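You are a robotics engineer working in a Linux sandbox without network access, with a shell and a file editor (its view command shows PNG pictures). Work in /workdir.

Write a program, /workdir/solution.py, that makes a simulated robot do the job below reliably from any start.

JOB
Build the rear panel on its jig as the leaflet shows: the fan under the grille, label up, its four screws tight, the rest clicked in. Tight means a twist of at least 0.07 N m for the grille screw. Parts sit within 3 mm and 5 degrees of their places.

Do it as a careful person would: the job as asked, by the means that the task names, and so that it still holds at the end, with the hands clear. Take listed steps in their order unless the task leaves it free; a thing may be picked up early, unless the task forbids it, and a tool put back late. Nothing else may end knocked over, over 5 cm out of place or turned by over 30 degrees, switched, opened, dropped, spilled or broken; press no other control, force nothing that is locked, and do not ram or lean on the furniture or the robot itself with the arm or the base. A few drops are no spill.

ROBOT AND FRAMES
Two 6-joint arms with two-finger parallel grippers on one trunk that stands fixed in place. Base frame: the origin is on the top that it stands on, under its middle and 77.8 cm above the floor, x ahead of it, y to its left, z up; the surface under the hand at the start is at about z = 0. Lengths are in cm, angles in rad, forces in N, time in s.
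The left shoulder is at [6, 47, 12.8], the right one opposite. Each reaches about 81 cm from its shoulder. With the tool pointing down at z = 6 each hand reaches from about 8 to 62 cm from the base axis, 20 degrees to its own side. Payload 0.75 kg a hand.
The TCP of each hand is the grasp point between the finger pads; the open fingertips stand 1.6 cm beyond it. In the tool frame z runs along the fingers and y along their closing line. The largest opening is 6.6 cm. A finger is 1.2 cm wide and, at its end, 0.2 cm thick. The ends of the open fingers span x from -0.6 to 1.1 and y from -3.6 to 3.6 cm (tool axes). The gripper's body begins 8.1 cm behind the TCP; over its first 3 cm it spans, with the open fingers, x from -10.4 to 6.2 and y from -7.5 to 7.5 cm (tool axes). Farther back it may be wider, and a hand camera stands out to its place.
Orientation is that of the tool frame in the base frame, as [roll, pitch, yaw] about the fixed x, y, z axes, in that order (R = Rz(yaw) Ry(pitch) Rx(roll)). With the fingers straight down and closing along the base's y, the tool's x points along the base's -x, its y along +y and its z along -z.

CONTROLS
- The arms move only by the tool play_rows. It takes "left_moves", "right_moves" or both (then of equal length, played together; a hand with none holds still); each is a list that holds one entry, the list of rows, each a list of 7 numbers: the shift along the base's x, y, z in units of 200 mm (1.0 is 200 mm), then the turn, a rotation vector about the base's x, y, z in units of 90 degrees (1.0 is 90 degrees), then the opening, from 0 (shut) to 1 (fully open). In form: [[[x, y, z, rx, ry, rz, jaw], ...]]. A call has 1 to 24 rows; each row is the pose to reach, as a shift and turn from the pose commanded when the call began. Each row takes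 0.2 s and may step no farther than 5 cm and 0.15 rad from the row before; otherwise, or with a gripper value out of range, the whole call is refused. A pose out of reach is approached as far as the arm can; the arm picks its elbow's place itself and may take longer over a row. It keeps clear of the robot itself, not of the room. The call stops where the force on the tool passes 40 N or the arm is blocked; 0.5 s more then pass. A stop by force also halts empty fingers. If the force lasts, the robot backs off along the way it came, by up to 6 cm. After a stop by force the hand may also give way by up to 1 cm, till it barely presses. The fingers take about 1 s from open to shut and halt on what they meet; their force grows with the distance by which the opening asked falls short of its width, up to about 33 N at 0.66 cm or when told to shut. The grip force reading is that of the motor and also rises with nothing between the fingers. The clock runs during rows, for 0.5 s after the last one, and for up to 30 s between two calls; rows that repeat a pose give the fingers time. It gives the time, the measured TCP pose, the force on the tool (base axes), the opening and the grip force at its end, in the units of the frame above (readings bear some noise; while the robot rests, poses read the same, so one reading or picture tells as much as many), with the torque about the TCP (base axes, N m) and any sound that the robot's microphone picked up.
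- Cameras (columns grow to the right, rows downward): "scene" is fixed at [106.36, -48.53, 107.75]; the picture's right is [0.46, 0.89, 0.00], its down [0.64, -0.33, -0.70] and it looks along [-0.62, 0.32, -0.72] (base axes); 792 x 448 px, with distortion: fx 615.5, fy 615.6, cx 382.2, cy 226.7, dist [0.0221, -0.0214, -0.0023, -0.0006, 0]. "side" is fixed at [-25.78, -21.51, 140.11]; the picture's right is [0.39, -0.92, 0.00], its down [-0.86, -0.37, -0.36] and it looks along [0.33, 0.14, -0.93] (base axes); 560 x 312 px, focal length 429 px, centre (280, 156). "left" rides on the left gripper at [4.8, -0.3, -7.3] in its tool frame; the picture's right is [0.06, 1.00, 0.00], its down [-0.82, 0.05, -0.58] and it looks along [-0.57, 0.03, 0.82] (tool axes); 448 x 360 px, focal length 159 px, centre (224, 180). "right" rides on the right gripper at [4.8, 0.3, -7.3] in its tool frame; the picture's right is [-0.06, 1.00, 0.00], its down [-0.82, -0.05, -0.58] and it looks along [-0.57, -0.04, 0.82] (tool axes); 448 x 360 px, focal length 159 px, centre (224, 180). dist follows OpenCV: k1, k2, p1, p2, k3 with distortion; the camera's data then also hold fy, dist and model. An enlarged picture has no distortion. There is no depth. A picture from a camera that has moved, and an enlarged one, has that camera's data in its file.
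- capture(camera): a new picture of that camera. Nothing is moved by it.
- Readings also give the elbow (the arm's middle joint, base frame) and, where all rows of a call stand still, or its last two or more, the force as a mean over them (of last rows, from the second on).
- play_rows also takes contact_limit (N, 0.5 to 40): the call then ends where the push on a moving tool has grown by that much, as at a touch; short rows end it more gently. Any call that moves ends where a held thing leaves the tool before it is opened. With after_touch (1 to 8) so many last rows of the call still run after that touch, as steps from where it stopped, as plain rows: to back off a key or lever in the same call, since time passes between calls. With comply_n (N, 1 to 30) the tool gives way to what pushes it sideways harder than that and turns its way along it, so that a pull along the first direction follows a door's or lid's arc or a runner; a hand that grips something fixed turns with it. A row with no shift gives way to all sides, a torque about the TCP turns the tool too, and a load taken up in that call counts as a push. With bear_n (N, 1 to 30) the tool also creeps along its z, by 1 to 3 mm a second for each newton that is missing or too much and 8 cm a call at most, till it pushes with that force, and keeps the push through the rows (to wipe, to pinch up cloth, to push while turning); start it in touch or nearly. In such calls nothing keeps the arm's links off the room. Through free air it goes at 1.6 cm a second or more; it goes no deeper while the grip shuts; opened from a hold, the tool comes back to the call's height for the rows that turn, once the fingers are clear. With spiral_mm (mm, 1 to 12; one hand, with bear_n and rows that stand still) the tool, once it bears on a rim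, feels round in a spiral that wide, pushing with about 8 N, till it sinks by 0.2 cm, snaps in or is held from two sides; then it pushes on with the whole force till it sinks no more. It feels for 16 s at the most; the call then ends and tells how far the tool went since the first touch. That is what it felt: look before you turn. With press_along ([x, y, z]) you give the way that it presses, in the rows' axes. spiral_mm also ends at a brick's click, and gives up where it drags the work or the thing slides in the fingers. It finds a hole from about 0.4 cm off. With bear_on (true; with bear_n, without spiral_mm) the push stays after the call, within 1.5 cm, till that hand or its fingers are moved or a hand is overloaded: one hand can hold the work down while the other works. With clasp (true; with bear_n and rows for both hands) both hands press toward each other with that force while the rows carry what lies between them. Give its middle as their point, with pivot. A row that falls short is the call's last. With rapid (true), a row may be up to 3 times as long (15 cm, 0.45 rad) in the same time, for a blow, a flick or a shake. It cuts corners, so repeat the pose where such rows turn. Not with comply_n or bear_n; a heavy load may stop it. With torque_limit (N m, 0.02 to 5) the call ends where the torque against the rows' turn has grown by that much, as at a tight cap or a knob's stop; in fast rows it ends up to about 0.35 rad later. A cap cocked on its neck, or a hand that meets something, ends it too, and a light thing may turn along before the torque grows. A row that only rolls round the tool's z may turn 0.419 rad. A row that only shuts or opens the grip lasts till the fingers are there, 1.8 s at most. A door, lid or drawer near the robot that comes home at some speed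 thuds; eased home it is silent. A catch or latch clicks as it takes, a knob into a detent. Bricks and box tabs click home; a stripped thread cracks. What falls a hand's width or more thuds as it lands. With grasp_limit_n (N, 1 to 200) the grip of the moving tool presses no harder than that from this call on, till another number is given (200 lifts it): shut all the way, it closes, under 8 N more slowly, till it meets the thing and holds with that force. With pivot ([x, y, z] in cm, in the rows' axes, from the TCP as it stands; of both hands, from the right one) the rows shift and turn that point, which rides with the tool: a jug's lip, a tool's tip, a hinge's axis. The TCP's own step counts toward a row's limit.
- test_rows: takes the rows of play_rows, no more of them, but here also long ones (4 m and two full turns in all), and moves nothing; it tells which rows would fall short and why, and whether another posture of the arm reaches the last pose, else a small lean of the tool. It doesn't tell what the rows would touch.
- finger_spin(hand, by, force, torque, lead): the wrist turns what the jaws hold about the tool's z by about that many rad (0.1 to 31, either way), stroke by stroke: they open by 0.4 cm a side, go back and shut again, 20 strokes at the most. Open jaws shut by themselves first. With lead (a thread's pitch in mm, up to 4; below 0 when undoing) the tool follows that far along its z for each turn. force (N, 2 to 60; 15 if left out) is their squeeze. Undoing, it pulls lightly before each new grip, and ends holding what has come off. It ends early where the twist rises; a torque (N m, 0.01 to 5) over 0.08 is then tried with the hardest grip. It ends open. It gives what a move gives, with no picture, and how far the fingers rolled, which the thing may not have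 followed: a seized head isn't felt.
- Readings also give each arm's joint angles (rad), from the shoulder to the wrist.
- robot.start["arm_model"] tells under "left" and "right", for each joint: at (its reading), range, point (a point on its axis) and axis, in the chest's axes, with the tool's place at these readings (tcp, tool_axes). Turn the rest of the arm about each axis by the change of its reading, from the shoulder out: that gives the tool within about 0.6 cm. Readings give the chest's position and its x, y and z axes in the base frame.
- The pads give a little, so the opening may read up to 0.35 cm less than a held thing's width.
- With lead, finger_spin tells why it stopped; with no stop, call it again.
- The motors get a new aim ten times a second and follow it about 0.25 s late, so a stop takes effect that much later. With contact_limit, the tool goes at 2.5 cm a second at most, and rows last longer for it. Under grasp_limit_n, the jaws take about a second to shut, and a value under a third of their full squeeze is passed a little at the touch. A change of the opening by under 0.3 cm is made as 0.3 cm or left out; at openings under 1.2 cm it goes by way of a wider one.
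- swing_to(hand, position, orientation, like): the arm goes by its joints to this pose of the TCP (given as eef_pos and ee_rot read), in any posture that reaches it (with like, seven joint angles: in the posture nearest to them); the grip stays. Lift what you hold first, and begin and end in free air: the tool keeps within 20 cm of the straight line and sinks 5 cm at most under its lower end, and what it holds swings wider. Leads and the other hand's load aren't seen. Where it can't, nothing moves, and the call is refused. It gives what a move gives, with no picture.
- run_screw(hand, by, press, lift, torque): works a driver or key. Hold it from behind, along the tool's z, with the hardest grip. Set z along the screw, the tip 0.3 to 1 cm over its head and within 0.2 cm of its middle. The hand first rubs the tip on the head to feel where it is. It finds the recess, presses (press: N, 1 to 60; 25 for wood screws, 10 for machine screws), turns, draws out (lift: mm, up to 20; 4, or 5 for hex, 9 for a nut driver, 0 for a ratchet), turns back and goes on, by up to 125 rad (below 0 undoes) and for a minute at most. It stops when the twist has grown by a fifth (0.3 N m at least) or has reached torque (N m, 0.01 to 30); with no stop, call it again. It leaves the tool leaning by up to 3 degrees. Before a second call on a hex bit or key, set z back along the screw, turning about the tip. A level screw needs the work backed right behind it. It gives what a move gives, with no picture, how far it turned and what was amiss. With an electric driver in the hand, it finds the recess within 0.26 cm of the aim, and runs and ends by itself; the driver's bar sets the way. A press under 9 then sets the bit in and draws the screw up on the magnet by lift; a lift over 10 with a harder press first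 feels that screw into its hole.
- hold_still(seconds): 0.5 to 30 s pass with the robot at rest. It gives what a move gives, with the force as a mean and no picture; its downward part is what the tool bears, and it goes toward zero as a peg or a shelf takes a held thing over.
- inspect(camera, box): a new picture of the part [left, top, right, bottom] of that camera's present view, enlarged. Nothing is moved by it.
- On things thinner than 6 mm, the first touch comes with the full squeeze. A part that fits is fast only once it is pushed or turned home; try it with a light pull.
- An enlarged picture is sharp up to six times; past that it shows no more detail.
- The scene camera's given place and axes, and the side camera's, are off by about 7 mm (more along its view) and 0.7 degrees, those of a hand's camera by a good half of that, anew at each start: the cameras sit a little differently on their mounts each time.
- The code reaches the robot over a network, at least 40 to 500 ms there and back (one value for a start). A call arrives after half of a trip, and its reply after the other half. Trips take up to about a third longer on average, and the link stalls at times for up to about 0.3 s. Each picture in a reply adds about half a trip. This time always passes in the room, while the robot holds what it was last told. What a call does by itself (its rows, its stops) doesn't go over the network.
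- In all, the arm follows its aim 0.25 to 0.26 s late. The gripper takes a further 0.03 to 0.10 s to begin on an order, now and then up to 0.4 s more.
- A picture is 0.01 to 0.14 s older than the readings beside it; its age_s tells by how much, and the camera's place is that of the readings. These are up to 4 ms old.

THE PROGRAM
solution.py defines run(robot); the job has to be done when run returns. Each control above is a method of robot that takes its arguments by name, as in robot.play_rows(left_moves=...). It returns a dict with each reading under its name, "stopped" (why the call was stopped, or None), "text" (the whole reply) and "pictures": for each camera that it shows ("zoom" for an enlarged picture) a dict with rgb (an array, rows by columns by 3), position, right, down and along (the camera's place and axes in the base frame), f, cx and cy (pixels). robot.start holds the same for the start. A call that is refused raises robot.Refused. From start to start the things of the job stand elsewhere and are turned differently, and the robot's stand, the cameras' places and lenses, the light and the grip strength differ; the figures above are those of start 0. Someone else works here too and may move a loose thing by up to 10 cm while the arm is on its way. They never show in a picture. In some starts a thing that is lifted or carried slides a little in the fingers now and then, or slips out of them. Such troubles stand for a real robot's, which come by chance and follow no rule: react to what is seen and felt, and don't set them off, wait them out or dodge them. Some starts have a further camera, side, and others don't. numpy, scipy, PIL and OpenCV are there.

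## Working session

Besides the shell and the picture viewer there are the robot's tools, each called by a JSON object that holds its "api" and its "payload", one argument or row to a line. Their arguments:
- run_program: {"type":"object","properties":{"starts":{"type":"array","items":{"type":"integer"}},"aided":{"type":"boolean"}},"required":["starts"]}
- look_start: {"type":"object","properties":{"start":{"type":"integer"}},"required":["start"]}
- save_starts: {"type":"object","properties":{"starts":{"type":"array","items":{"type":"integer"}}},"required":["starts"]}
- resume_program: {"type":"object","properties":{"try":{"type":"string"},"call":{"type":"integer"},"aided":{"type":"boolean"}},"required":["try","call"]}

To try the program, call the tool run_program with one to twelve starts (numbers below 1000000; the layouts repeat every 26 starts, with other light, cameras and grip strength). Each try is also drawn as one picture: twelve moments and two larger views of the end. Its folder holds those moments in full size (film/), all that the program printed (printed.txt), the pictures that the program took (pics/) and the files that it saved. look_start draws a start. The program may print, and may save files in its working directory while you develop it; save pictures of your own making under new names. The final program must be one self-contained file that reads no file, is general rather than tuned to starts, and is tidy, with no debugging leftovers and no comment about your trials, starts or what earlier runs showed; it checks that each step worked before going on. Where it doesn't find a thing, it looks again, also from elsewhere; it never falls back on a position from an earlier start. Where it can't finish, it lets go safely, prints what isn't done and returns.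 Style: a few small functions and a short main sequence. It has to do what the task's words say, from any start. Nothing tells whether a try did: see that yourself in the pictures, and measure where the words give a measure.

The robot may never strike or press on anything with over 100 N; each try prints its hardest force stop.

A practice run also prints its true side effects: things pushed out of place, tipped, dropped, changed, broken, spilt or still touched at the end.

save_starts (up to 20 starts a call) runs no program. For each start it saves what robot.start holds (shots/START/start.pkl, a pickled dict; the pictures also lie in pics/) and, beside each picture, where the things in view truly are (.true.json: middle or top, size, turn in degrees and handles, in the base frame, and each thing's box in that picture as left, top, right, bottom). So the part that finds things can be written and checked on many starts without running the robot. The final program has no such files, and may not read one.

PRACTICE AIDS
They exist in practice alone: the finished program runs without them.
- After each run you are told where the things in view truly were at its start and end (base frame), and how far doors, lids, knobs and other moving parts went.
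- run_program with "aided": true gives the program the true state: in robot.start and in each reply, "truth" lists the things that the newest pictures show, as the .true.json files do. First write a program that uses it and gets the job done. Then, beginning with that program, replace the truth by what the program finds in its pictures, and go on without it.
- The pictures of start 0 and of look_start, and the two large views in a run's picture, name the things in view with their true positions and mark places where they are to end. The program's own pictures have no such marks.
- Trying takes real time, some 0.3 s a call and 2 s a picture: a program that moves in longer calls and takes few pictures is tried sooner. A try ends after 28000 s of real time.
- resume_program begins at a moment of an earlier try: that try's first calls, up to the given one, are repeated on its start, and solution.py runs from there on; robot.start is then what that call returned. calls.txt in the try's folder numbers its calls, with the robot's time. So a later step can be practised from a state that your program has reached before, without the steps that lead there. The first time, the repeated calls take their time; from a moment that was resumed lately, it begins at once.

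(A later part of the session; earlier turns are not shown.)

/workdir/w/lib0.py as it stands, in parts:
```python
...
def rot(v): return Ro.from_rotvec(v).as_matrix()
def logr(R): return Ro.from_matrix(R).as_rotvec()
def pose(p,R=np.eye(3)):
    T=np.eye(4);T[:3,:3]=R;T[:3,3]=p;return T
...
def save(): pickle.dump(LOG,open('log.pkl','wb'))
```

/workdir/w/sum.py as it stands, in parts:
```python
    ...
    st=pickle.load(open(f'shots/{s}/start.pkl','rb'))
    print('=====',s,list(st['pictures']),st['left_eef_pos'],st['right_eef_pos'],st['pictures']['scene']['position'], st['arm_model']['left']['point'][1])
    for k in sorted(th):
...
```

View /workdir/w/m.png

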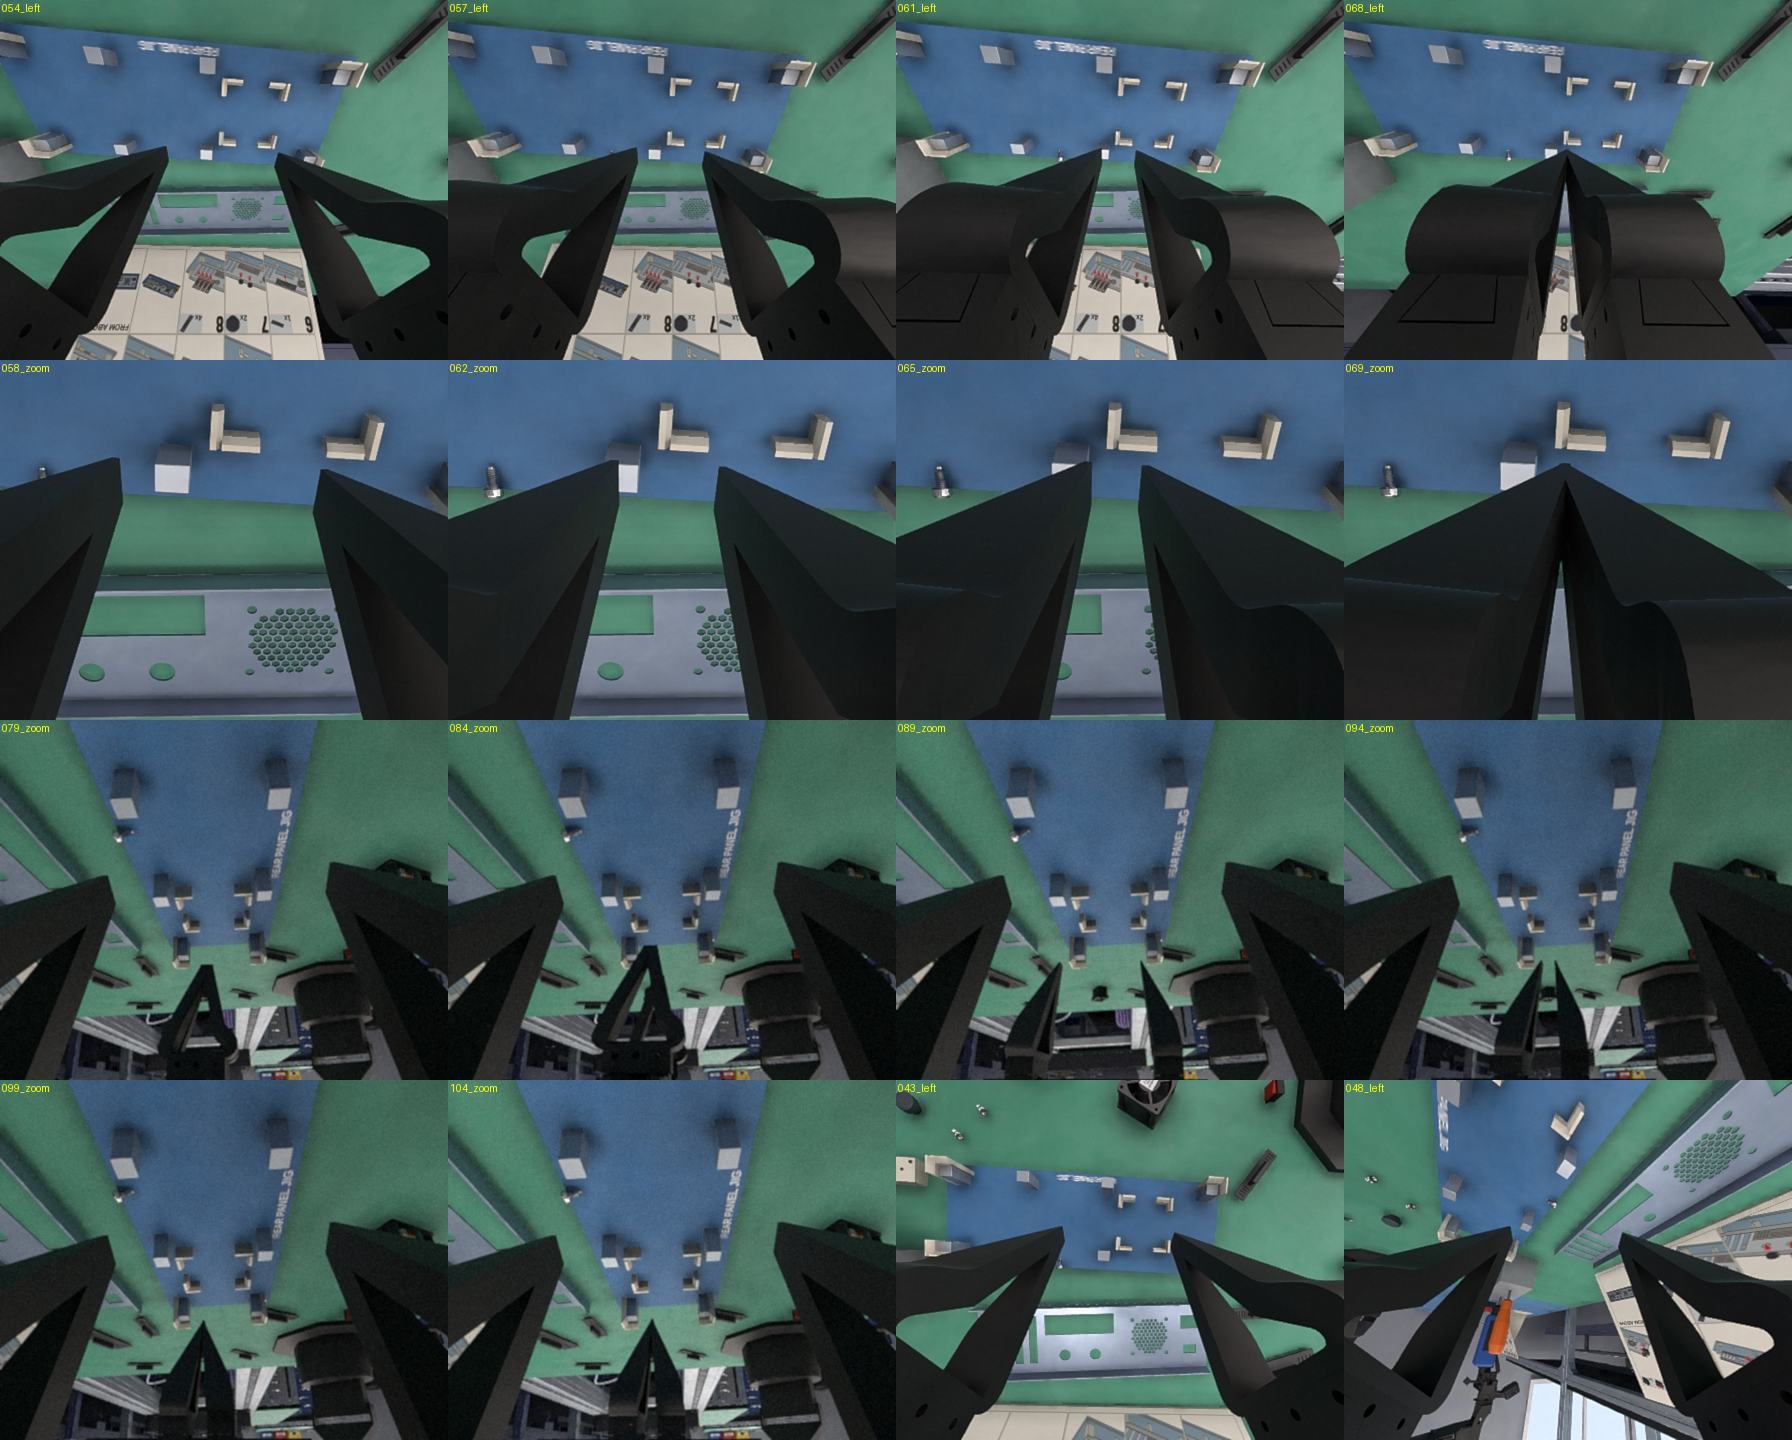

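```bash
cd /workdir; cat > w/vis0.py <<'E'
import numpy as np, cv2, json, pickle
from PIL import Image
from lib0 import *
class Cam:
    def __init__(s,p,T=None):
        s.rgb=p['rgb'];s.f=p['f'];s.c=np.array([p['cx'],p['cy']])-0.5
        R=np.array([p['right'],p['down'],p['along']]).T
        s.T=pose(p['position'],Ro.from_matrix(R).as_matrix()) if T is None else T
    def proj(s,P):
        Q=(np.asarray(P,float)-s.T[:3,3])@s.T[:3,:3]
        return Q[...,:2]/Q[...,2:]*s.f+s.c
    def ray(s,uv):
        uv=np.asarray(uv,float)
        d=np.concatenate([(uv-s.c)/s.f,np.ones(uv.shape[:-1]+(1,))],-1)@s.T[:3,:3].T
        return d
    def onz(s,uv,z):
        d=s.ray(uv);return s.T[:3,3]+d*((z-s.T[2,3])/d[...,2:])
def loadpic(f):
    p=json.load(open(f[:-4]+'.json'));p['rgb']=np.array(Image.open(f).convert('RGB'));return p
def ortho(cam,T,x0,x1,y0,y1,k,z=0):
    xs=np.arange(x0,x1,1/k);ys=np.arange(y1,y0,-1/k)
    X,Y=np.meshgrid(xs,ys);P=np.stack([X,Y,np.full_like(X,z)],-1)@T[:3,:3].T+T[:3,3]
    uv=cam.proj(P).astype(np.float32)
    return cv2.remap(cam.rgb,uv[...,0],uv[...,1],cv2.INTER_CUBIC)
def grid(im,x0,x1,y0,y1,k,step=1):
    im=im.copy()
    for x in np.arange(np.ceil(x0/step)*step,x1,step):
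        u=int(round((x-x0)*k));im[::4,u:u+1]=(255,255,0);cv2.putText(im,'%g'%round(x,2),(u+1,10),0,0.35,(255,0,0),1)
    for y in np.arange(np.ceil(y0/step)*step,y1,step):
        v=int(round((y1-y)*k));im[v:v+1,::4]=(255,255,0);cv2.putText(im,'%g'%round(y,2),(0,v-2),0,0.35,(255,0,0),1)
    return im
def show(im,f='/workdir/w/m.png'): Image.fromarray(im).save(f)
def tile(ims,cols):
    H=max(i.shape[0] for i in ims);W=max(i.shape[1] for i in ims);o=np.zeros((H*((len(ims)+cols-1)//cols),W*cols,3),np.uint8)
    for k,i in enumerate(ims):o[k//cols*H:k//cols*H+i.shape[0],k%cols*W:k%cols*W+i.shape[1]]=i
    return o
E
cd w; python3 - <<'E'
from vis0 import *
c=Cam(loadpic('../runs/004_start1/pics/007_zoom.png'))
T=pose((42.3,10.1,0),rot([0,0,np.radians(-86)]))
a=(-18.5,18.5,-6.5,6.5,44)
c2=Cam(loadpic('../runs/004_start1/pics/006_zoom.png'))
T2=pose((25.5,8.5,0),rot([0,0,np.radians(-94)]))
b=(-19.5,19.5,-8.5,8.5,44)
show(tile([grid(ortho(c,T,*a,z=0.1),*a),grid(ortho(c2,T2,*b,z=1.0),*b)],1))
E
```

```text
(no output)
```

View /workdir/w/m.png

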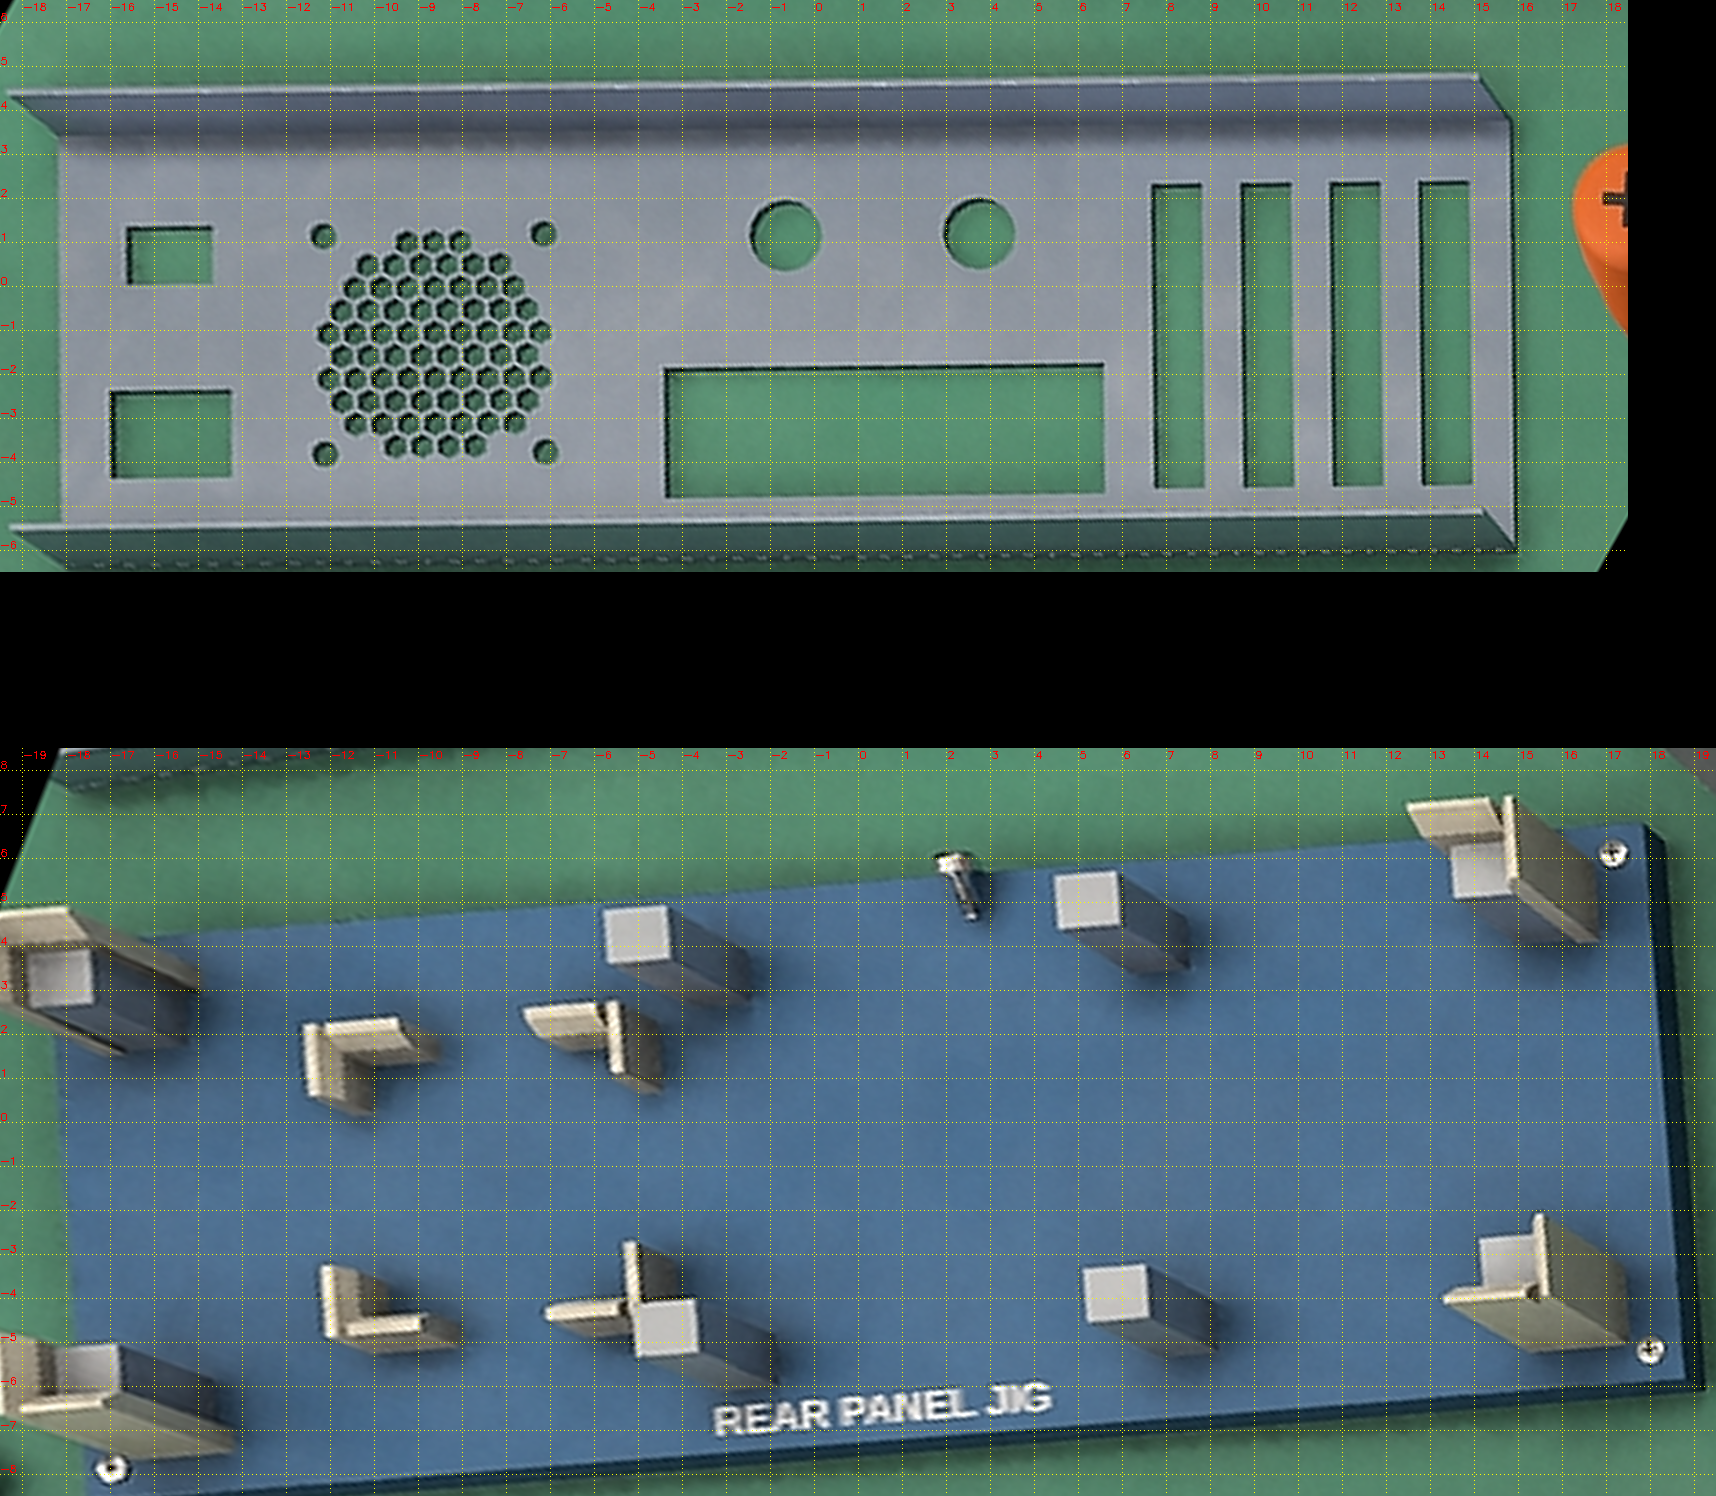

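```bash
cd /workdir/w; cat > fit0.py <<'E'
from vis0 import *
from scipy.spatial import ConvexHull
from itertools import product
def block(x0,x1,y0,y1,z0,z1): return np.array(list(product((x0,x1),(y0,y1),(z0,z1))),float)
def slab(w,l,z0,z1,x=0,y=0): return block(x-w/2,x+w/2,y-l/2,y+l/2,z0,z1)
def ring(d,z,x=0,y=0,n=24):
    a=np.arange(n)*2*np.pi/n+0.01; return np.c_[x+d/2*np.cos(a),y+d/2*np.sin(a),np.full(n,z)]
def rect(w,l,z,x=0,y=0): return np.array([[x-w/2,y-l/2,z],[x+w/2,y-l/2,z],[x+w/2,y+l/2,z],[x-w/2,y+l/2,z]])
def lathe(*dz): return np.vstack([ring(d,z) for d,z in dz])
def apply(T,P): return np.asarray(P,float)@T[:3,:3].T+T[:3,3]
class Shape:
    """Convex solids, and outlines (holes, labels) drawn on upward faces."""
    def __init__(s,solids=(),outlines=(),holes=(),ref=None):
        s.V=np.vstack([*solids,*outlines,*holes]); s.planes=[]; E=[];N=[];k=0; s.solids=solids
        if ref is not None: s.E,s.N,s.planes=ref.E,ref.N,ref.planes; return
        for P in solids:
            h=ConvexHull(P); s.planes.append(np.unique(h.equations.round(5),axis=0))
            for i,(tri,nb) in enumerate(zip(h.simplices,h.neighbors)):
                for c,j in enumerate(nb):
                    a,b=h.equations[i,:3],h.equations[j,:3]
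                    if j>i and a@b<0.9999: E.append(np.delete(tri,c)+k);N.append((a,b))
            k+=len(P)
        for m,P in enumerate([*outlines,*holes]):
            for i in range(len(P)):
                j=(i+1)%len(P);E.append((k+i,k+j))
                w=np.cross((0,0,1),P[j]-P[i]);w/=np.linalg.norm(w)
                N.append(((0,0,1),w))
            k+=len(P)
        s.E=np.array(E);s.N=np.array(N,float)
    def hides(s,eye,P,eps=0.01):
        out=np.zeros(len(P),bool)
        for pl in s.planes:
            a=P@pl[:,:3].T+pl[:,3]+eps;b=pl[:,:3]@eye+pl[:,3]+eps
            with np.errstate(divide='ignore',invalid='ignore'): t=a/(a-b)
            lo=np.where((a>0)&(b<=0),t,0).max(1);hi=np.where((a<=0)&(b>0),t,1).min(1)
            out|=(lo<hi)&~((a>0)&(b>0)).any(1)
        return out
    def sample(s,cam,T,px=4,crease=True):
        eye=apply(np.linalg.inv(T),cam.T[:3,3]);A,B=s.V[s.E[:,0]],s.V[s.E[:,1]]
        v=eye-(A+B)/2;dist=np.linalg.norm(v,axis=1);fr=np.einsum('ijk,ik->ij',s.N,v)>0
        use=(fr[:,0]!=fr[:,1])
        if crease: use|=fr.all(1)&((s.N[:,0]*s.N[:,1]).sum(1)<0.8)
        n=np.where(use,np.clip(np.linalg.norm(np.cross(B-A,v),axis=1)/dist**2*cam.f/px,0,400),0)
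        c=np.r_[0,np.cumsum(n)];u=np.arange(0.5,c[-1]);e=np.searchsorted(c,u)-1;t=(u-c[e])/n[e]
        P=A[e]+(B-A)[e]*t[:,None];W=apply(T,P);uv=cam.proj(W);H,Wd=cam.rgb.shape[:2]
        ok=((W-cam.T[:3,3])@cam.T[:3,2]>1)&(uv>3).all(1)&(uv<(Wd-4,H-4)).all(1)
        e,t,P=e[ok],t[ok],P[ok]
        ok=~s.hides(eye,P)
        return e[ok],t[ok]
    def at(s,e,t):
        A,B=s.V[s.E[e,0]],s.V[s.E[e,1]];return A+(B-A)*t[:,None],(B-A)
def measure(cam,W,D,reach):
    uv=cam.proj(W);tn=cam.proj(W+D*1e-3)-uv;tn/=np.linalg.norm(tn,axis=1)[:,None];n=tn[:,::-1]*(1,-1)
    if not hasattr(cam,'img'): cam.img=cv2.GaussianBlur(cam.rgb.astype(np.float32),(0,0),0.7)
    s=np.arange(-reach-1.5,reach+1.51,0.5);pr=0
    for o in (-1.3,0,1.3):
        g=(uv[:,None]+s[None,:,None]*n[:,None]+o*tn[:,None]).astype(np.float32)
        pr=pr+cv2.remap(cam.img,g[...,0],g[...,1],cv2.INTER_CUBIC,borderMode=cv2.BORDER_REPLICATE)/3
    G=np.linalg.norm(pr[:,2:]-pr[:,:-2],axis=2);s=s[1:-1]
    peak=(G[:,1:-1]>=G[:,2:])&(G[:,1:-1]>G[:,:-2])
    sc=np.where(peak,np.sqrt(G[:,1:-1])*np.exp(-0.7*(s[1:-1]/reach)**2),0)
    i=sc.argmax(1)+1;r=np.arange(len(W));a,b,c=G[r,i-1],G[r,i],G[r,i+1]
    d=s[i]+0.25*(a-c)/np.minimum(a-2*b+c,-1e-6)*(sc.max(1)>0)
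    w=np.clip((b-3)/10,0,1)*(sc.max(1)>0)
    return uv+d[:,None]*n,n,d,w
def nudge(x,c=np.zeros(3)):
    R=rot(x[3:]);return pose(c-R@c+x[:3],R)
def fingermask(cam):
    g=cv2.GaussianBlur(cam.rgb,(0,0),1).max(2);m=(g<55).astype(np.uint8)
    n,l=cv2.connectedComponents(m);H=m.shape[0]
    keep=set(l[-1])|set(l[H//2:,0])|set(l[H//2:,-1]);keep.discard(0)
    return cv2.dilate(np.isin(l,list(keep)).astype(np.uint8),np.ones((9,9)))>0
def observe(cam,shape,T,reach,px=4,crease=True):
    e,t=shape.sample(cam,T,px,crease);P,D=shape.at(e,t);W=apply(T,P)
    if getattr(cam,'mask',None) is not None and len(e):
        uv=cam.proj(W).round().astype(int);ok=~cam.mask[uv[:,1],uv[:,0]];e,t,W,D=e[ok],t[ok],W[ok],D[ok]
    if len(e)==0: return e,t,np.zeros((0,2)),np.zeros((0,2)),np.zeros(0),np.zeros(0)
    return (e,t,*measure(cam,W,D@T[:3,:3].T,reach))
def jac(cam,W,n,c):
    Q=(W-cam.T[:3,3])@cam.T[:3,:3]
    g=(np.c_[n,-(n*Q[:,:2]).sum(1)/Q[:,2]]*cam.f/Q[:,2:])@cam.T[:3,:3].T
    return np.c_[g,np.cross(W-c,g)]
def fitcam(cam,items,reaches=(12,8,5,3,2,2),prior=(3,3,3,.1,.1,.1)):
    X=np.zeros(6)
    for reach in reaches:
        obs=[]
        for sh,T in items:
            e,t,uv,n,d,w=observe(cam,sh,T,reach);obs.append((apply(T,sh.at(e,t)[0]),uv,n,w))
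        W,uv,n,w=[np.concatenate(a) for a in zip(*obs)]
        for it in range(4):
            c=cam.T[:3,3].copy();d=((uv-cam.proj(W))*n).sum(1);Jm=-jac(cam,W,n,c)
            ww=w/(1+(d/(reach/4))**2);P=np.diag(1/np.array(prior)**2)
            x=np.linalg.solve((Jm.T*ww)@Jm+P,(Jm.T*ww)@d-P@X);X+=x
            cam.T=nudge(x,c)@cam.T
    return (w*(abs(d)<1)).mean(),len(d)
def overlay(cam,items,k=2,px=3,col=(255,0,0)):
    im=cv2.resize(cam.rgb,None,fx=k,fy=k,interpolation=cv2.INTER_CUBIC)
    for sh,T in items:
        e,t=sh.sample(cam,T,px);uv=((cam.proj(apply(T,sh.at(e,t)[0]))+0.5)*k).astype(int);im[uv[:,1],uv[:,0]]=col
    return im
def coarse(cam,items,reach=25,rots=(0,)):
    g=cv2.GaussianBlur(cam.rgb.astype(np.float32),(0,0),1.5);gx=cv2.Sobel(g,cv2.CV_32F,1,0)/8;gy=cv2.Sobel(g,cv2.CV_32F,0,1)/8
    best=(-1,);T0=cam.T.copy();H,Wd=gx.shape[:2]
    for a in rots:
        cam.T=T0@pose((0,0,0),rot([0,0,a]))
        U=[];Nn=[]
        for sh,T in items:
            e,t=sh.sample(cam,T,8);P,D=sh.at(e,t);W=apply(T,P);uv=cam.proj(W);tn=cam.proj(apply(T,P+D*1e-3))-uv;tn/=np.linalg.norm(tn,axis=1)[:,None]
            U.append(uv);Nn.append(tn[:,::-1]*(1,-1))
        U=np.vstack(U).round().astype(int);Nn=np.vstack(Nn)
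        for dx in range(-reach,reach+1,2):
            for dy in range(-reach,reach+1,2):
                x=np.clip(U[:,0]+dx,0,Wd-1);y=np.clip(U[:,1]+dy,0,H-1)
                sc=np.minimum(np.linalg.norm(gx[y,x]*Nn[:,:1]+gy[y,x]*Nn[:,1:],axis=1),15).mean()
                if sc>best[0]: best=(sc,a,dx,dy)
    _,a,dx,dy=best
    cam.T=T0@pose((0,0,0),rot([0,0,a]))@pose((0,0,0),rot([dy/cam.f,-dx/cam.f,0]))
    return best
def bundle(cams,makers,par,free,Ts,fixT=(0,),groups=None,reaches=(4,3,2,2),fixcam=False,verbose=True,crease=True):
    """makers[i](par,ref)->Shape, Ts[i] planar poses. cams share a correction per group."""
    groups=list(range(len(cams))) if groups is None else groups
    ng=max(groups)+1;no=len(makers);nx=len(free)+3*no+6*ng
    for reach in reaches:
        shapes=[m(par) for m in makers]
        obs=[[observe(c,sh,T,reach,crease=crease) for sh,T in zip(shapes,Ts)] for c in cams]
        for it in range(3):
            sh0=[m(par,r) for m,r in zip(makers,shapes)]
            dV=[[(m({**par,k:par[k]+1e-4},r).V-s0.V)/1e-4 for k in free] for m,r,s0 in zip(makers,shapes,sh0)]
            Hs=np.zeros((nx,nx));b=np.zeros(nx);res=[]
            cen={g:c.T[:3,3].copy() for g,c in zip(groups,cams)}
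            for c,g,ob in zip(cams,groups,obs):
                for i,(e,t,uv,n,_,w) in enumerate(ob):
                    if not len(e):continue
                    T=Ts[i];W=apply(T,sh0[i].at(e,t)[0]);d=((uv-c.proj(W))*n).sum(1)
                    Jm=np.zeros((len(d),nx));Jo=jac(c,W,n,T[:3,3]);E=sh0[i].E
                    for k in range(len(free)):
                        dv=dV[i][k];Jm[:,k]=(Jo[:,:3]*((dv[E[e,0]]*(1-t[:,None])+dv[E[e,1]]*t[:,None])@T[:3,:3].T)).sum(1)
                    if i not in fixT: Jm[:,len(free)+3*i:len(free)+3*i+3]=Jo[:,[0,1,5]]
                    o=len(free)+3*no+6*g
                    if not fixcam: Jm[:,o:o+6]=-jac(c,W,n,cen[g])
                    ww=w/(1+(d/(reach/4))**2);Hs+=(Jm.T*ww)@Jm;b+=(Jm.T*ww)@d;res.append(d[w>0.5])
            x=np.linalg.solve(Hs+np.eye(nx)*3,b)
            for k,v in zip(free,x):par[k]+=v
            for i in range(no):
                v=x[len(free)+3*i:][:3];Ts[i]=nudge(np.r_[v[:2],0,0,0,v[2]],Ts[i][:3,3])@Ts[i]
            for c,g in zip(cams,groups): c.T=nudge(x[len(free)+3*no+6*g:][:6],cen[g])@c.T
        if verbose: print('reach',reach,'median |d|',np.median(abs(np.concatenate(res))).round(3))
    sd=np.sqrt(np.diag(np.linalg.inv(Hs+np.eye(nx)*1e-3)))
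    if verbose: print(' '.join('%s=%.3f(%.3f)'%(k,par[k],s) for k,s in zip(free,sd)))
E
cat > models0.py <<'E'
from fit0 import *
PAR=dict(pl=33,pw=10,pt=.1,fh=1.6,ft=.1,rx=-14,ry=2,rw=1.95,rl=1.3,ix=-14,iy=-2,iw=2.75,il=2.0,fx=-8,fy=0,fs=2.5,fd=.55,g0=0,g1=4.4,gy=2.4,gd=1.6,ox=2.25,oy=-2.1,ow=10,ol=3,s0=8.9,sp=2.032,sw=1.2,sl=7,sy=0,
 jl=36.4,jw=12.6,jh=1,ph=3.5,px=1.4,py=1.2,p1=-3.0,p2=6.9,p3=15.6,pyy=4.35,p3y=4.3,nx=-8,ng=3.04,nt=.4,nl=1.4,nh=2.0,nH=2.4,nc=.25,gx=16.55,gyy=5.05,gt=.4,gl=1.8,gh=3.8,gH=4.4,gc=.3)
def panel(p,ref=None):
    t=p['pt']
    holes=[rect(p['rw'],p['rl'],t,p['rx'],p['ry']),rect(p['iw'],p['il'],t,p['ix'],p['iy']),rect(p['ow'],p['ol'],t,p['ox'],p['oy'])]
    holes+=[rect(p['sw'],p['sl'],t,p['s0']+i*p['sp'],p['sy']) for i in range(4)]
    holes+=[ring(p['gd'],t,p[k],p['gy']) for k in('g0','g1')]
    holes+=[ring(p['fd'],t,p['fx']+a*p['fs'],p['fy']+b*p['fs']) for a in(-1,1) for b in (-1,1)]
    return Shape([slab(p['pl'],p['pw']-2*p['ft'],0,t)]+[slab(p['pl'],p['ft'],0,p['fh'],0,s*(p['pw']-p['ft'])/2) for s in(-1,1)],holes,ref=ref)
def corner(cx,gx,gy,t,l,z0,h,H,c):
    out=[]
    prof=[(0,z0),(t,z0),(0,h),(c,H),(t,H)]
    for sx,sy in product((-1,1),repeat=2):
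        out.append(np.array([(cx+sx*(gx+a),sy*b,z) for a,z in prof for b in (gy-l,gy)]))
        out.append(np.array([(cx+sx*b,sy*(gy+a),z) for a,z in prof for b in (gx-l,gx)]))
    return out
def jig(p,ref=None):
    S=[slab(p['jl'],p['jw'],0,p['jh'])]
    S+=[slab(p['px'],p['py'],p['jh'],p['ph'],x,s*p['pyy']) for x in(p['p1'],p['p2']) for s in(-1,1)]
    S+=[slab(p['px'],p['py'],p['jh'],p['ph'],a*p['p3'],s*p['p3y']) for a in(-1,1) for s in(-1,1)]
    S+=corner(p['nx'],p['ng'],p['ng'],p['nt'],p['nl'],p['jh'],p['nh'],p['nH'],p['nc'])
    S+=corner(0,p['gx'],p['gyy'],p['gt'],p['gl'],p['jh'],p['gh'],p['gH'],p['gc'])
    return Shape(S,ref=ref)
E
python3 - <<'E'
from models0 import *
par=dict(PAR)
TP=pose((42.3,10.1,0),rot([0,0,np.radians(-86)]))
c=Cam(loadpic('../runs/004_start1/pics/007_zoom.png'));c2=Cam(loadpic('../runs/004_start1/pics/006_zoom.png'))
P=panel(par);Jg=jig(par)
print(coarse(c,[(P,TP)],31));print(fitcam(c,[(P,TP)]));c2.T=c.T.copy()
# jig guess from ortho
T2=pose((25.5,8.5,0),rot([0,0,np.radians(-94)]))@pose((0.15+0.65,-0.9+1.2,0),rot([0,0,np.radians(4.1-0.55)]))
print(T2)
show(tile([overlay(c,[(P,TP),(Jg,T2)]),overlay(c2,[(P,TP),(Jg,T2)])],1))
E
```

```text
(np.float64(11.263918496790954), 0, -23, -1)
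(np.float32(0.7906375), 1221)
[[-0.008  1.     0.    25.743]
 [-1.    -0.008  0.     7.681]
 [ 0.     0.     1.     0.   ]
 [ 0.     0.     0.     1.   ]]
```

View /workdir/w/m.png

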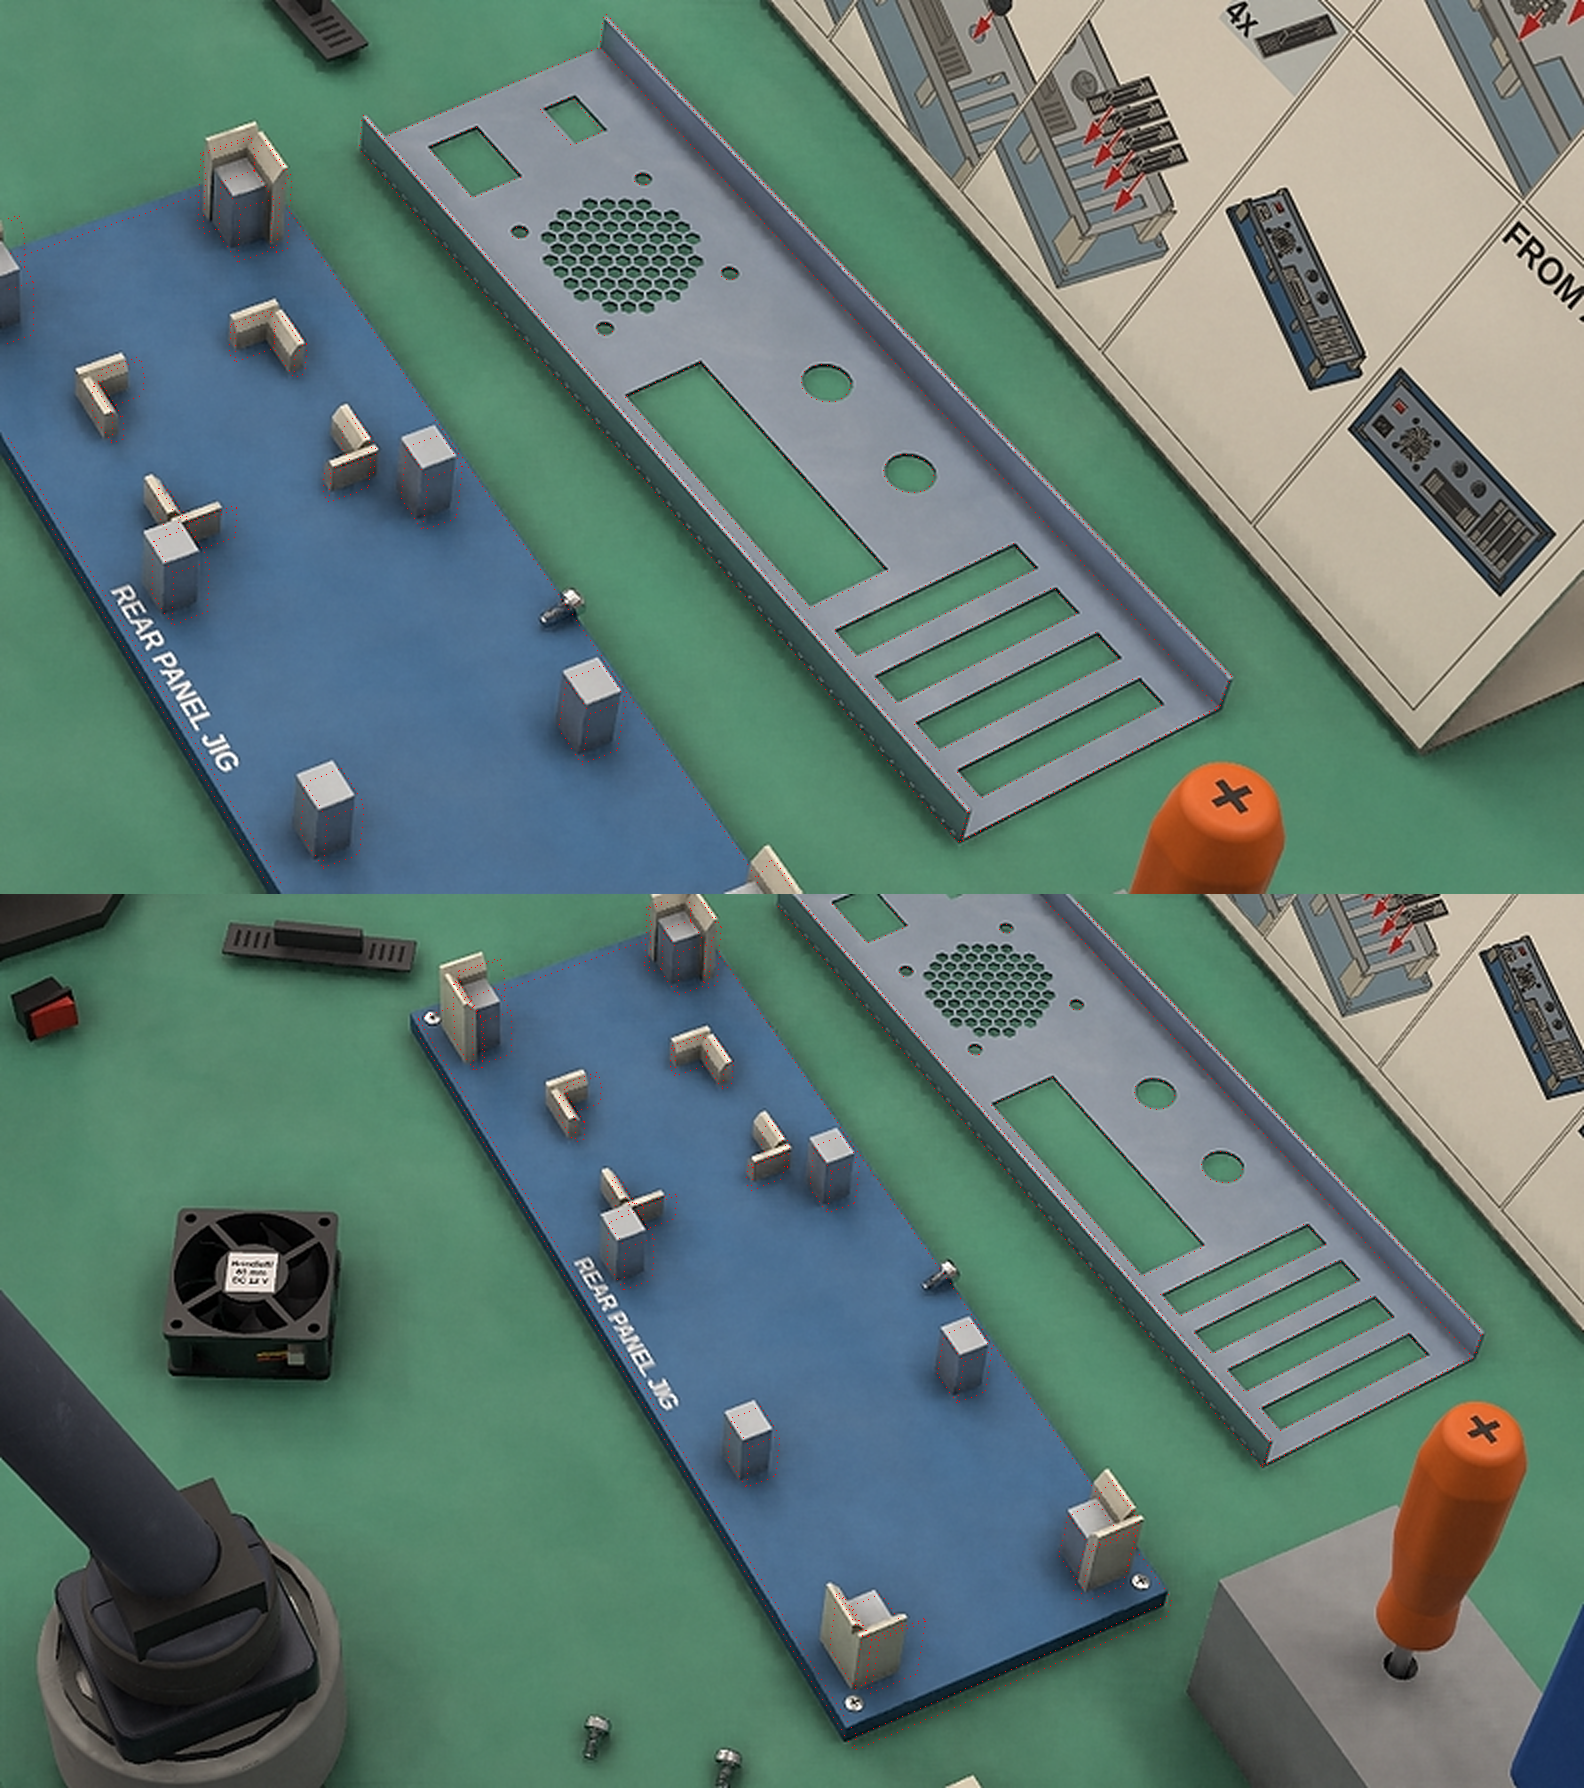

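```bash
cd /workdir/w; cat > ba1.py <<'E'
from models0 import *
import time
par=dict(PAR);par.update(jl=36.6,p1=-3.2,p2=6.8)
TP=pose((42.3,10.1,0),rot([0,0,np.radians(-86)]))
TJ=pose((25.743,7.8,0),rot([0,0,np.radians(-90.45)]))
P=panel(par);Jg=jig(par)
c=Cam(loadpic('../runs/004_start1/pics/007_zoom.png'));c2=Cam(loadpic('../runs/004_start1/pics/006_zoom.png'))
coarse(c,[(P,TP)],31);fitcam(c,[(P,TP)]);c2.T=c.T.copy()
cams=[c,c2];groups=[0,0]
Ts=[TP,TJ]
bundle(cams,[panel,jig],par,[],Ts,groups=groups,reaches=(8,5,3))
log=pickle.load(open('../runs/006_start1/log.pkl','rb'));meta=[]
for l in log:
    if l[0]!='pic' or l[2] not in 'ab':continue
    cam=Cam(l[3]);cam.mask=fingermask(cam);cam.T0=cam.T.copy()
    if l[2]=='a':
        it=[(P,Ts[0]),(Jg,Ts[1])]
        b=coarse(cam,it,20,(-.04,0,.04));s=fitcam(cam,it,(6,5,4,3,2));groups.append(groups[-1]+1);meta.append((cam,l))
        print(b,s)
    else: cam.T=cams[-1].T.copy();groups.append(groups[-1])
    cams.append(cam)
free=[k for k in par if k not in('pl','pt','ft')]
bundle(cams,[panel,jig],par,free,Ts,groups=groups,reaches=(5,4,3,3,2,2))
pickle.dump((par,Ts),open('par1.pkl','wb'))
for cam,l in meta:
    E=np.linalg.inv(l[4])@cam.T0  # nominal mount
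    Tt=cam.T@np.linalg.inv(E)
    print(l[4][:3,3],l[5],'dp',Tt[:3,3]-l[4][:3,3],'drot',np.degrees(logr(Tt[:3,:3]@l[4][:3,:3].T)))
it=[(panel(par),Ts[0]),(jig(par),Ts[1])]
show(tile([overlay(cams[i],it) for i in (3,17,18,22)],2))
E
time python3 ba1.py
```

```text
reach 8 median |d| 0.941
reach 5 median |d| 0.822
reach 3 median |d| 0.703

(np.float64(9.245372458802013), 0, -2, 4) (np.float32(0.71279156), 491)
(np.float64(8.872389765341214), 0, -4, 4) (np.float32(0.75224173), 611)
(np.float64(9.66412705277349), 0, -4, 6) (np.float32(0.74067235), 711)
(np.float64(9.627156326701144), 0.04, -4, 4) (np.float32(0.7982509), 591)
(np.float64(7.2365060935973835), 0, -6, 4) (np.float32(0.70660645), 652)
(np.float64(8.578371341163166), 0, -6, 4) (np.float32(0.71711594), 737)
(np.float64(7.900753561715831), 0, -8, 4) (np.float32(0.7565727), 641)
(np.float64(8.007734833033242), 0, -4, 4) (np.float32(0.67497593), 535)
(np.float64(8.879155174814224), 0, 0, 6) (np.float32(0.77823395), 727)
(np.float64(8.86383160329669), 0, 4, 4) (np.float32(0.7779739), 592)
(np.float64(9.363109408028302), 0, -10, 0) (np.float32(0.58789027), 711)
(np.float64(9.729765134031744), 0.04, -4, -2) (np.float32(0.7079411), 539)
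(np.float64(8.043355105708404), 0, -2, 4) (np.float32(0.73359627), 658)
(np.float64(10.30705601213376), 0, 2, 6) (np.float32(0.73923886), 786)
(np.float64(9.136192121749911), -0.04, -4, 4) (np.float32(0.82929003), 602)
(np.float64(9.269088828526153), 0, -14, 2) (np.float32(0.74630815), 618)
reach 5 median |d| 0.38
reach 4 median |d| 0.298
reach 3 median |d| 0.246
reach 3 median |d| 0.225
reach 2 median |d| 0.189
reach 2 median |d| 0.189
pw=9.946(0.008) fh=1.377(0.007) rx=-14.003(0.018) ry=2.148(0.016) rw=1.957(0.033) rl=1.349(0.030) ix=-13.995(0.013) iy=-1.957(0.011) iw=2.748(0.020) il=2.015(0.018) fx=-7.993(0.012) fy=0.040(0.012) fs=2.503(0.008) fd=0.537(0.015) g0=0.011(0.015) g1=4.413(0.015) gy=2.434(0.011) gd=1.626(0.015) ox=2.211(0.009) oy=-2.068(0.006) ow=9.985(0.014) ol=2.992(0.008) s0=8.913(0.007) sp=2.031(0.003) sw=1.154(0.006) sl=6.993(0.017) sy=0.028(0.009) jl=36.407(0.016) jw=12.780(0.007) jh=0.921(0.010) ph=3.409(0.011) px=1.387(0.005) py=1.190(0.004) p1=-3.008(0.006) p2=6.994(0.007) p3=15.801(0.008) pyy=4.399(0.003) p3y=4.405(0.004) nx=-8.005(0.006) ng=3.021(0.003) nt=0.512(0.006) nl=1.094(0.005) nh=1.769(0.014) nH=2.147(0.014) nc=0.523(0.004) gx=16.526(0.009) gyy=5.026(0.005) gt=0.514(0.005) gl=1.783(0.008) gh=3.821(0.016) gH=4.368(0.013) gc=0.517(0.005)
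[35.92 22.05 12.2 ] [ 0.696  0.15   1.742 -0.002  1.244  0.696] dp [-0.006  0.396 -0.048] drot [-0.696  2.74   0.477]
[35.82 14.44 11.61] [ 0.831  0.325  1.508 -0.003  1.312  0.829] dp [0.014 0.454 0.002] drot [-0.337  2.819  0.357]
[35.87  6.34 11.61] [ 0.939  0.55   1.145 -0.003  1.452  0.937] dp [0.053 0.573 0.079] drot [-0.174  2.966  0.082]
[35.94 -1.78 11.53] [ 1.023  0.972  0.374 -0.005  1.803  1.019] dp [0.098 0.711 0.139] drot [ 0.018  2.983 -0.679]
[26.96  0.11  9.83] [ 1.154  0.628  1.07  -0.005  1.487  1.152] dp [0.107 0.721 0.165] drot [0.298 3.095 0.122]
[26.84  8.14 10.53] [ 1.08   0.354  1.499 -0.007  1.321  1.08 ] dp [0.064 0.647 0.1  ] drot [0.121 3.034 0.43 ]
[27.02 14.11 10.77] [ 1.005  0.19   1.735 -0.007  1.246  1.005] dp [0.044 0.57  0.024] drot [-0.003  2.966  0.566]
[26.92 21.85 11.29] [ 0.88  -0.014  1.983 -0.007  1.196  0.88 ] dp [ 0.004  0.488 -0.012] drot [-0.233  2.887  0.648]
[29.97 12.47 13.7 ] [0.963 0.237 1.564 0.002 1.342 0.187] dp [0.107 0.545 0.016] drot [-0.006  2.817  0.288]
[29.92 12.29 13.76] [ 0.963  0.244  1.553  0.009  1.351 -0.606] dp [0.112 0.478 0.056] drot [-0.117  2.601  0.262]
[29.87 12.26 13.75] [ 0.974  0.248  1.546 -0.01   1.358  1.758] dp [-0.102  0.492 -0.299] drot [1.24  2.354 1.32 ]
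[29.86 12.24 13.7 ] [ 0.974  0.255  1.541 -0.01   1.367  2.536] dp [-0.085  0.529  0.04 ] drot [-0.589  2.878  0.293]
[29.8  12.23 13.71] [0.803 0.475 1.286 0.367 1.749 0.813] dp [0.084 0.442 0.488] drot [-0.935  2.944 -0.461]
[29.96 12.14 13.76] [ 0.981  0.63   1.025 -0.03   2.016 -0.063] dp [0.14  0.607 0.315] drot [-0.109  2.948  0.026]
[29.93 11.93 12.86] [ 0.946 -0.007  2.005  0.093  0.656 -0.166] dp [ 0.406  0.458 -0.151] drot [0.021 2.592 0.664]
[29.85 12.31 13.73] [ 1.192  0.119  1.824 -0.564  1.065  1.431] dp [ 0.441  0.987 -0.323] drot [0.601 2.485 1.656]
real	0m5.984s
user	0m8.545s
sys	0m0.160s
```

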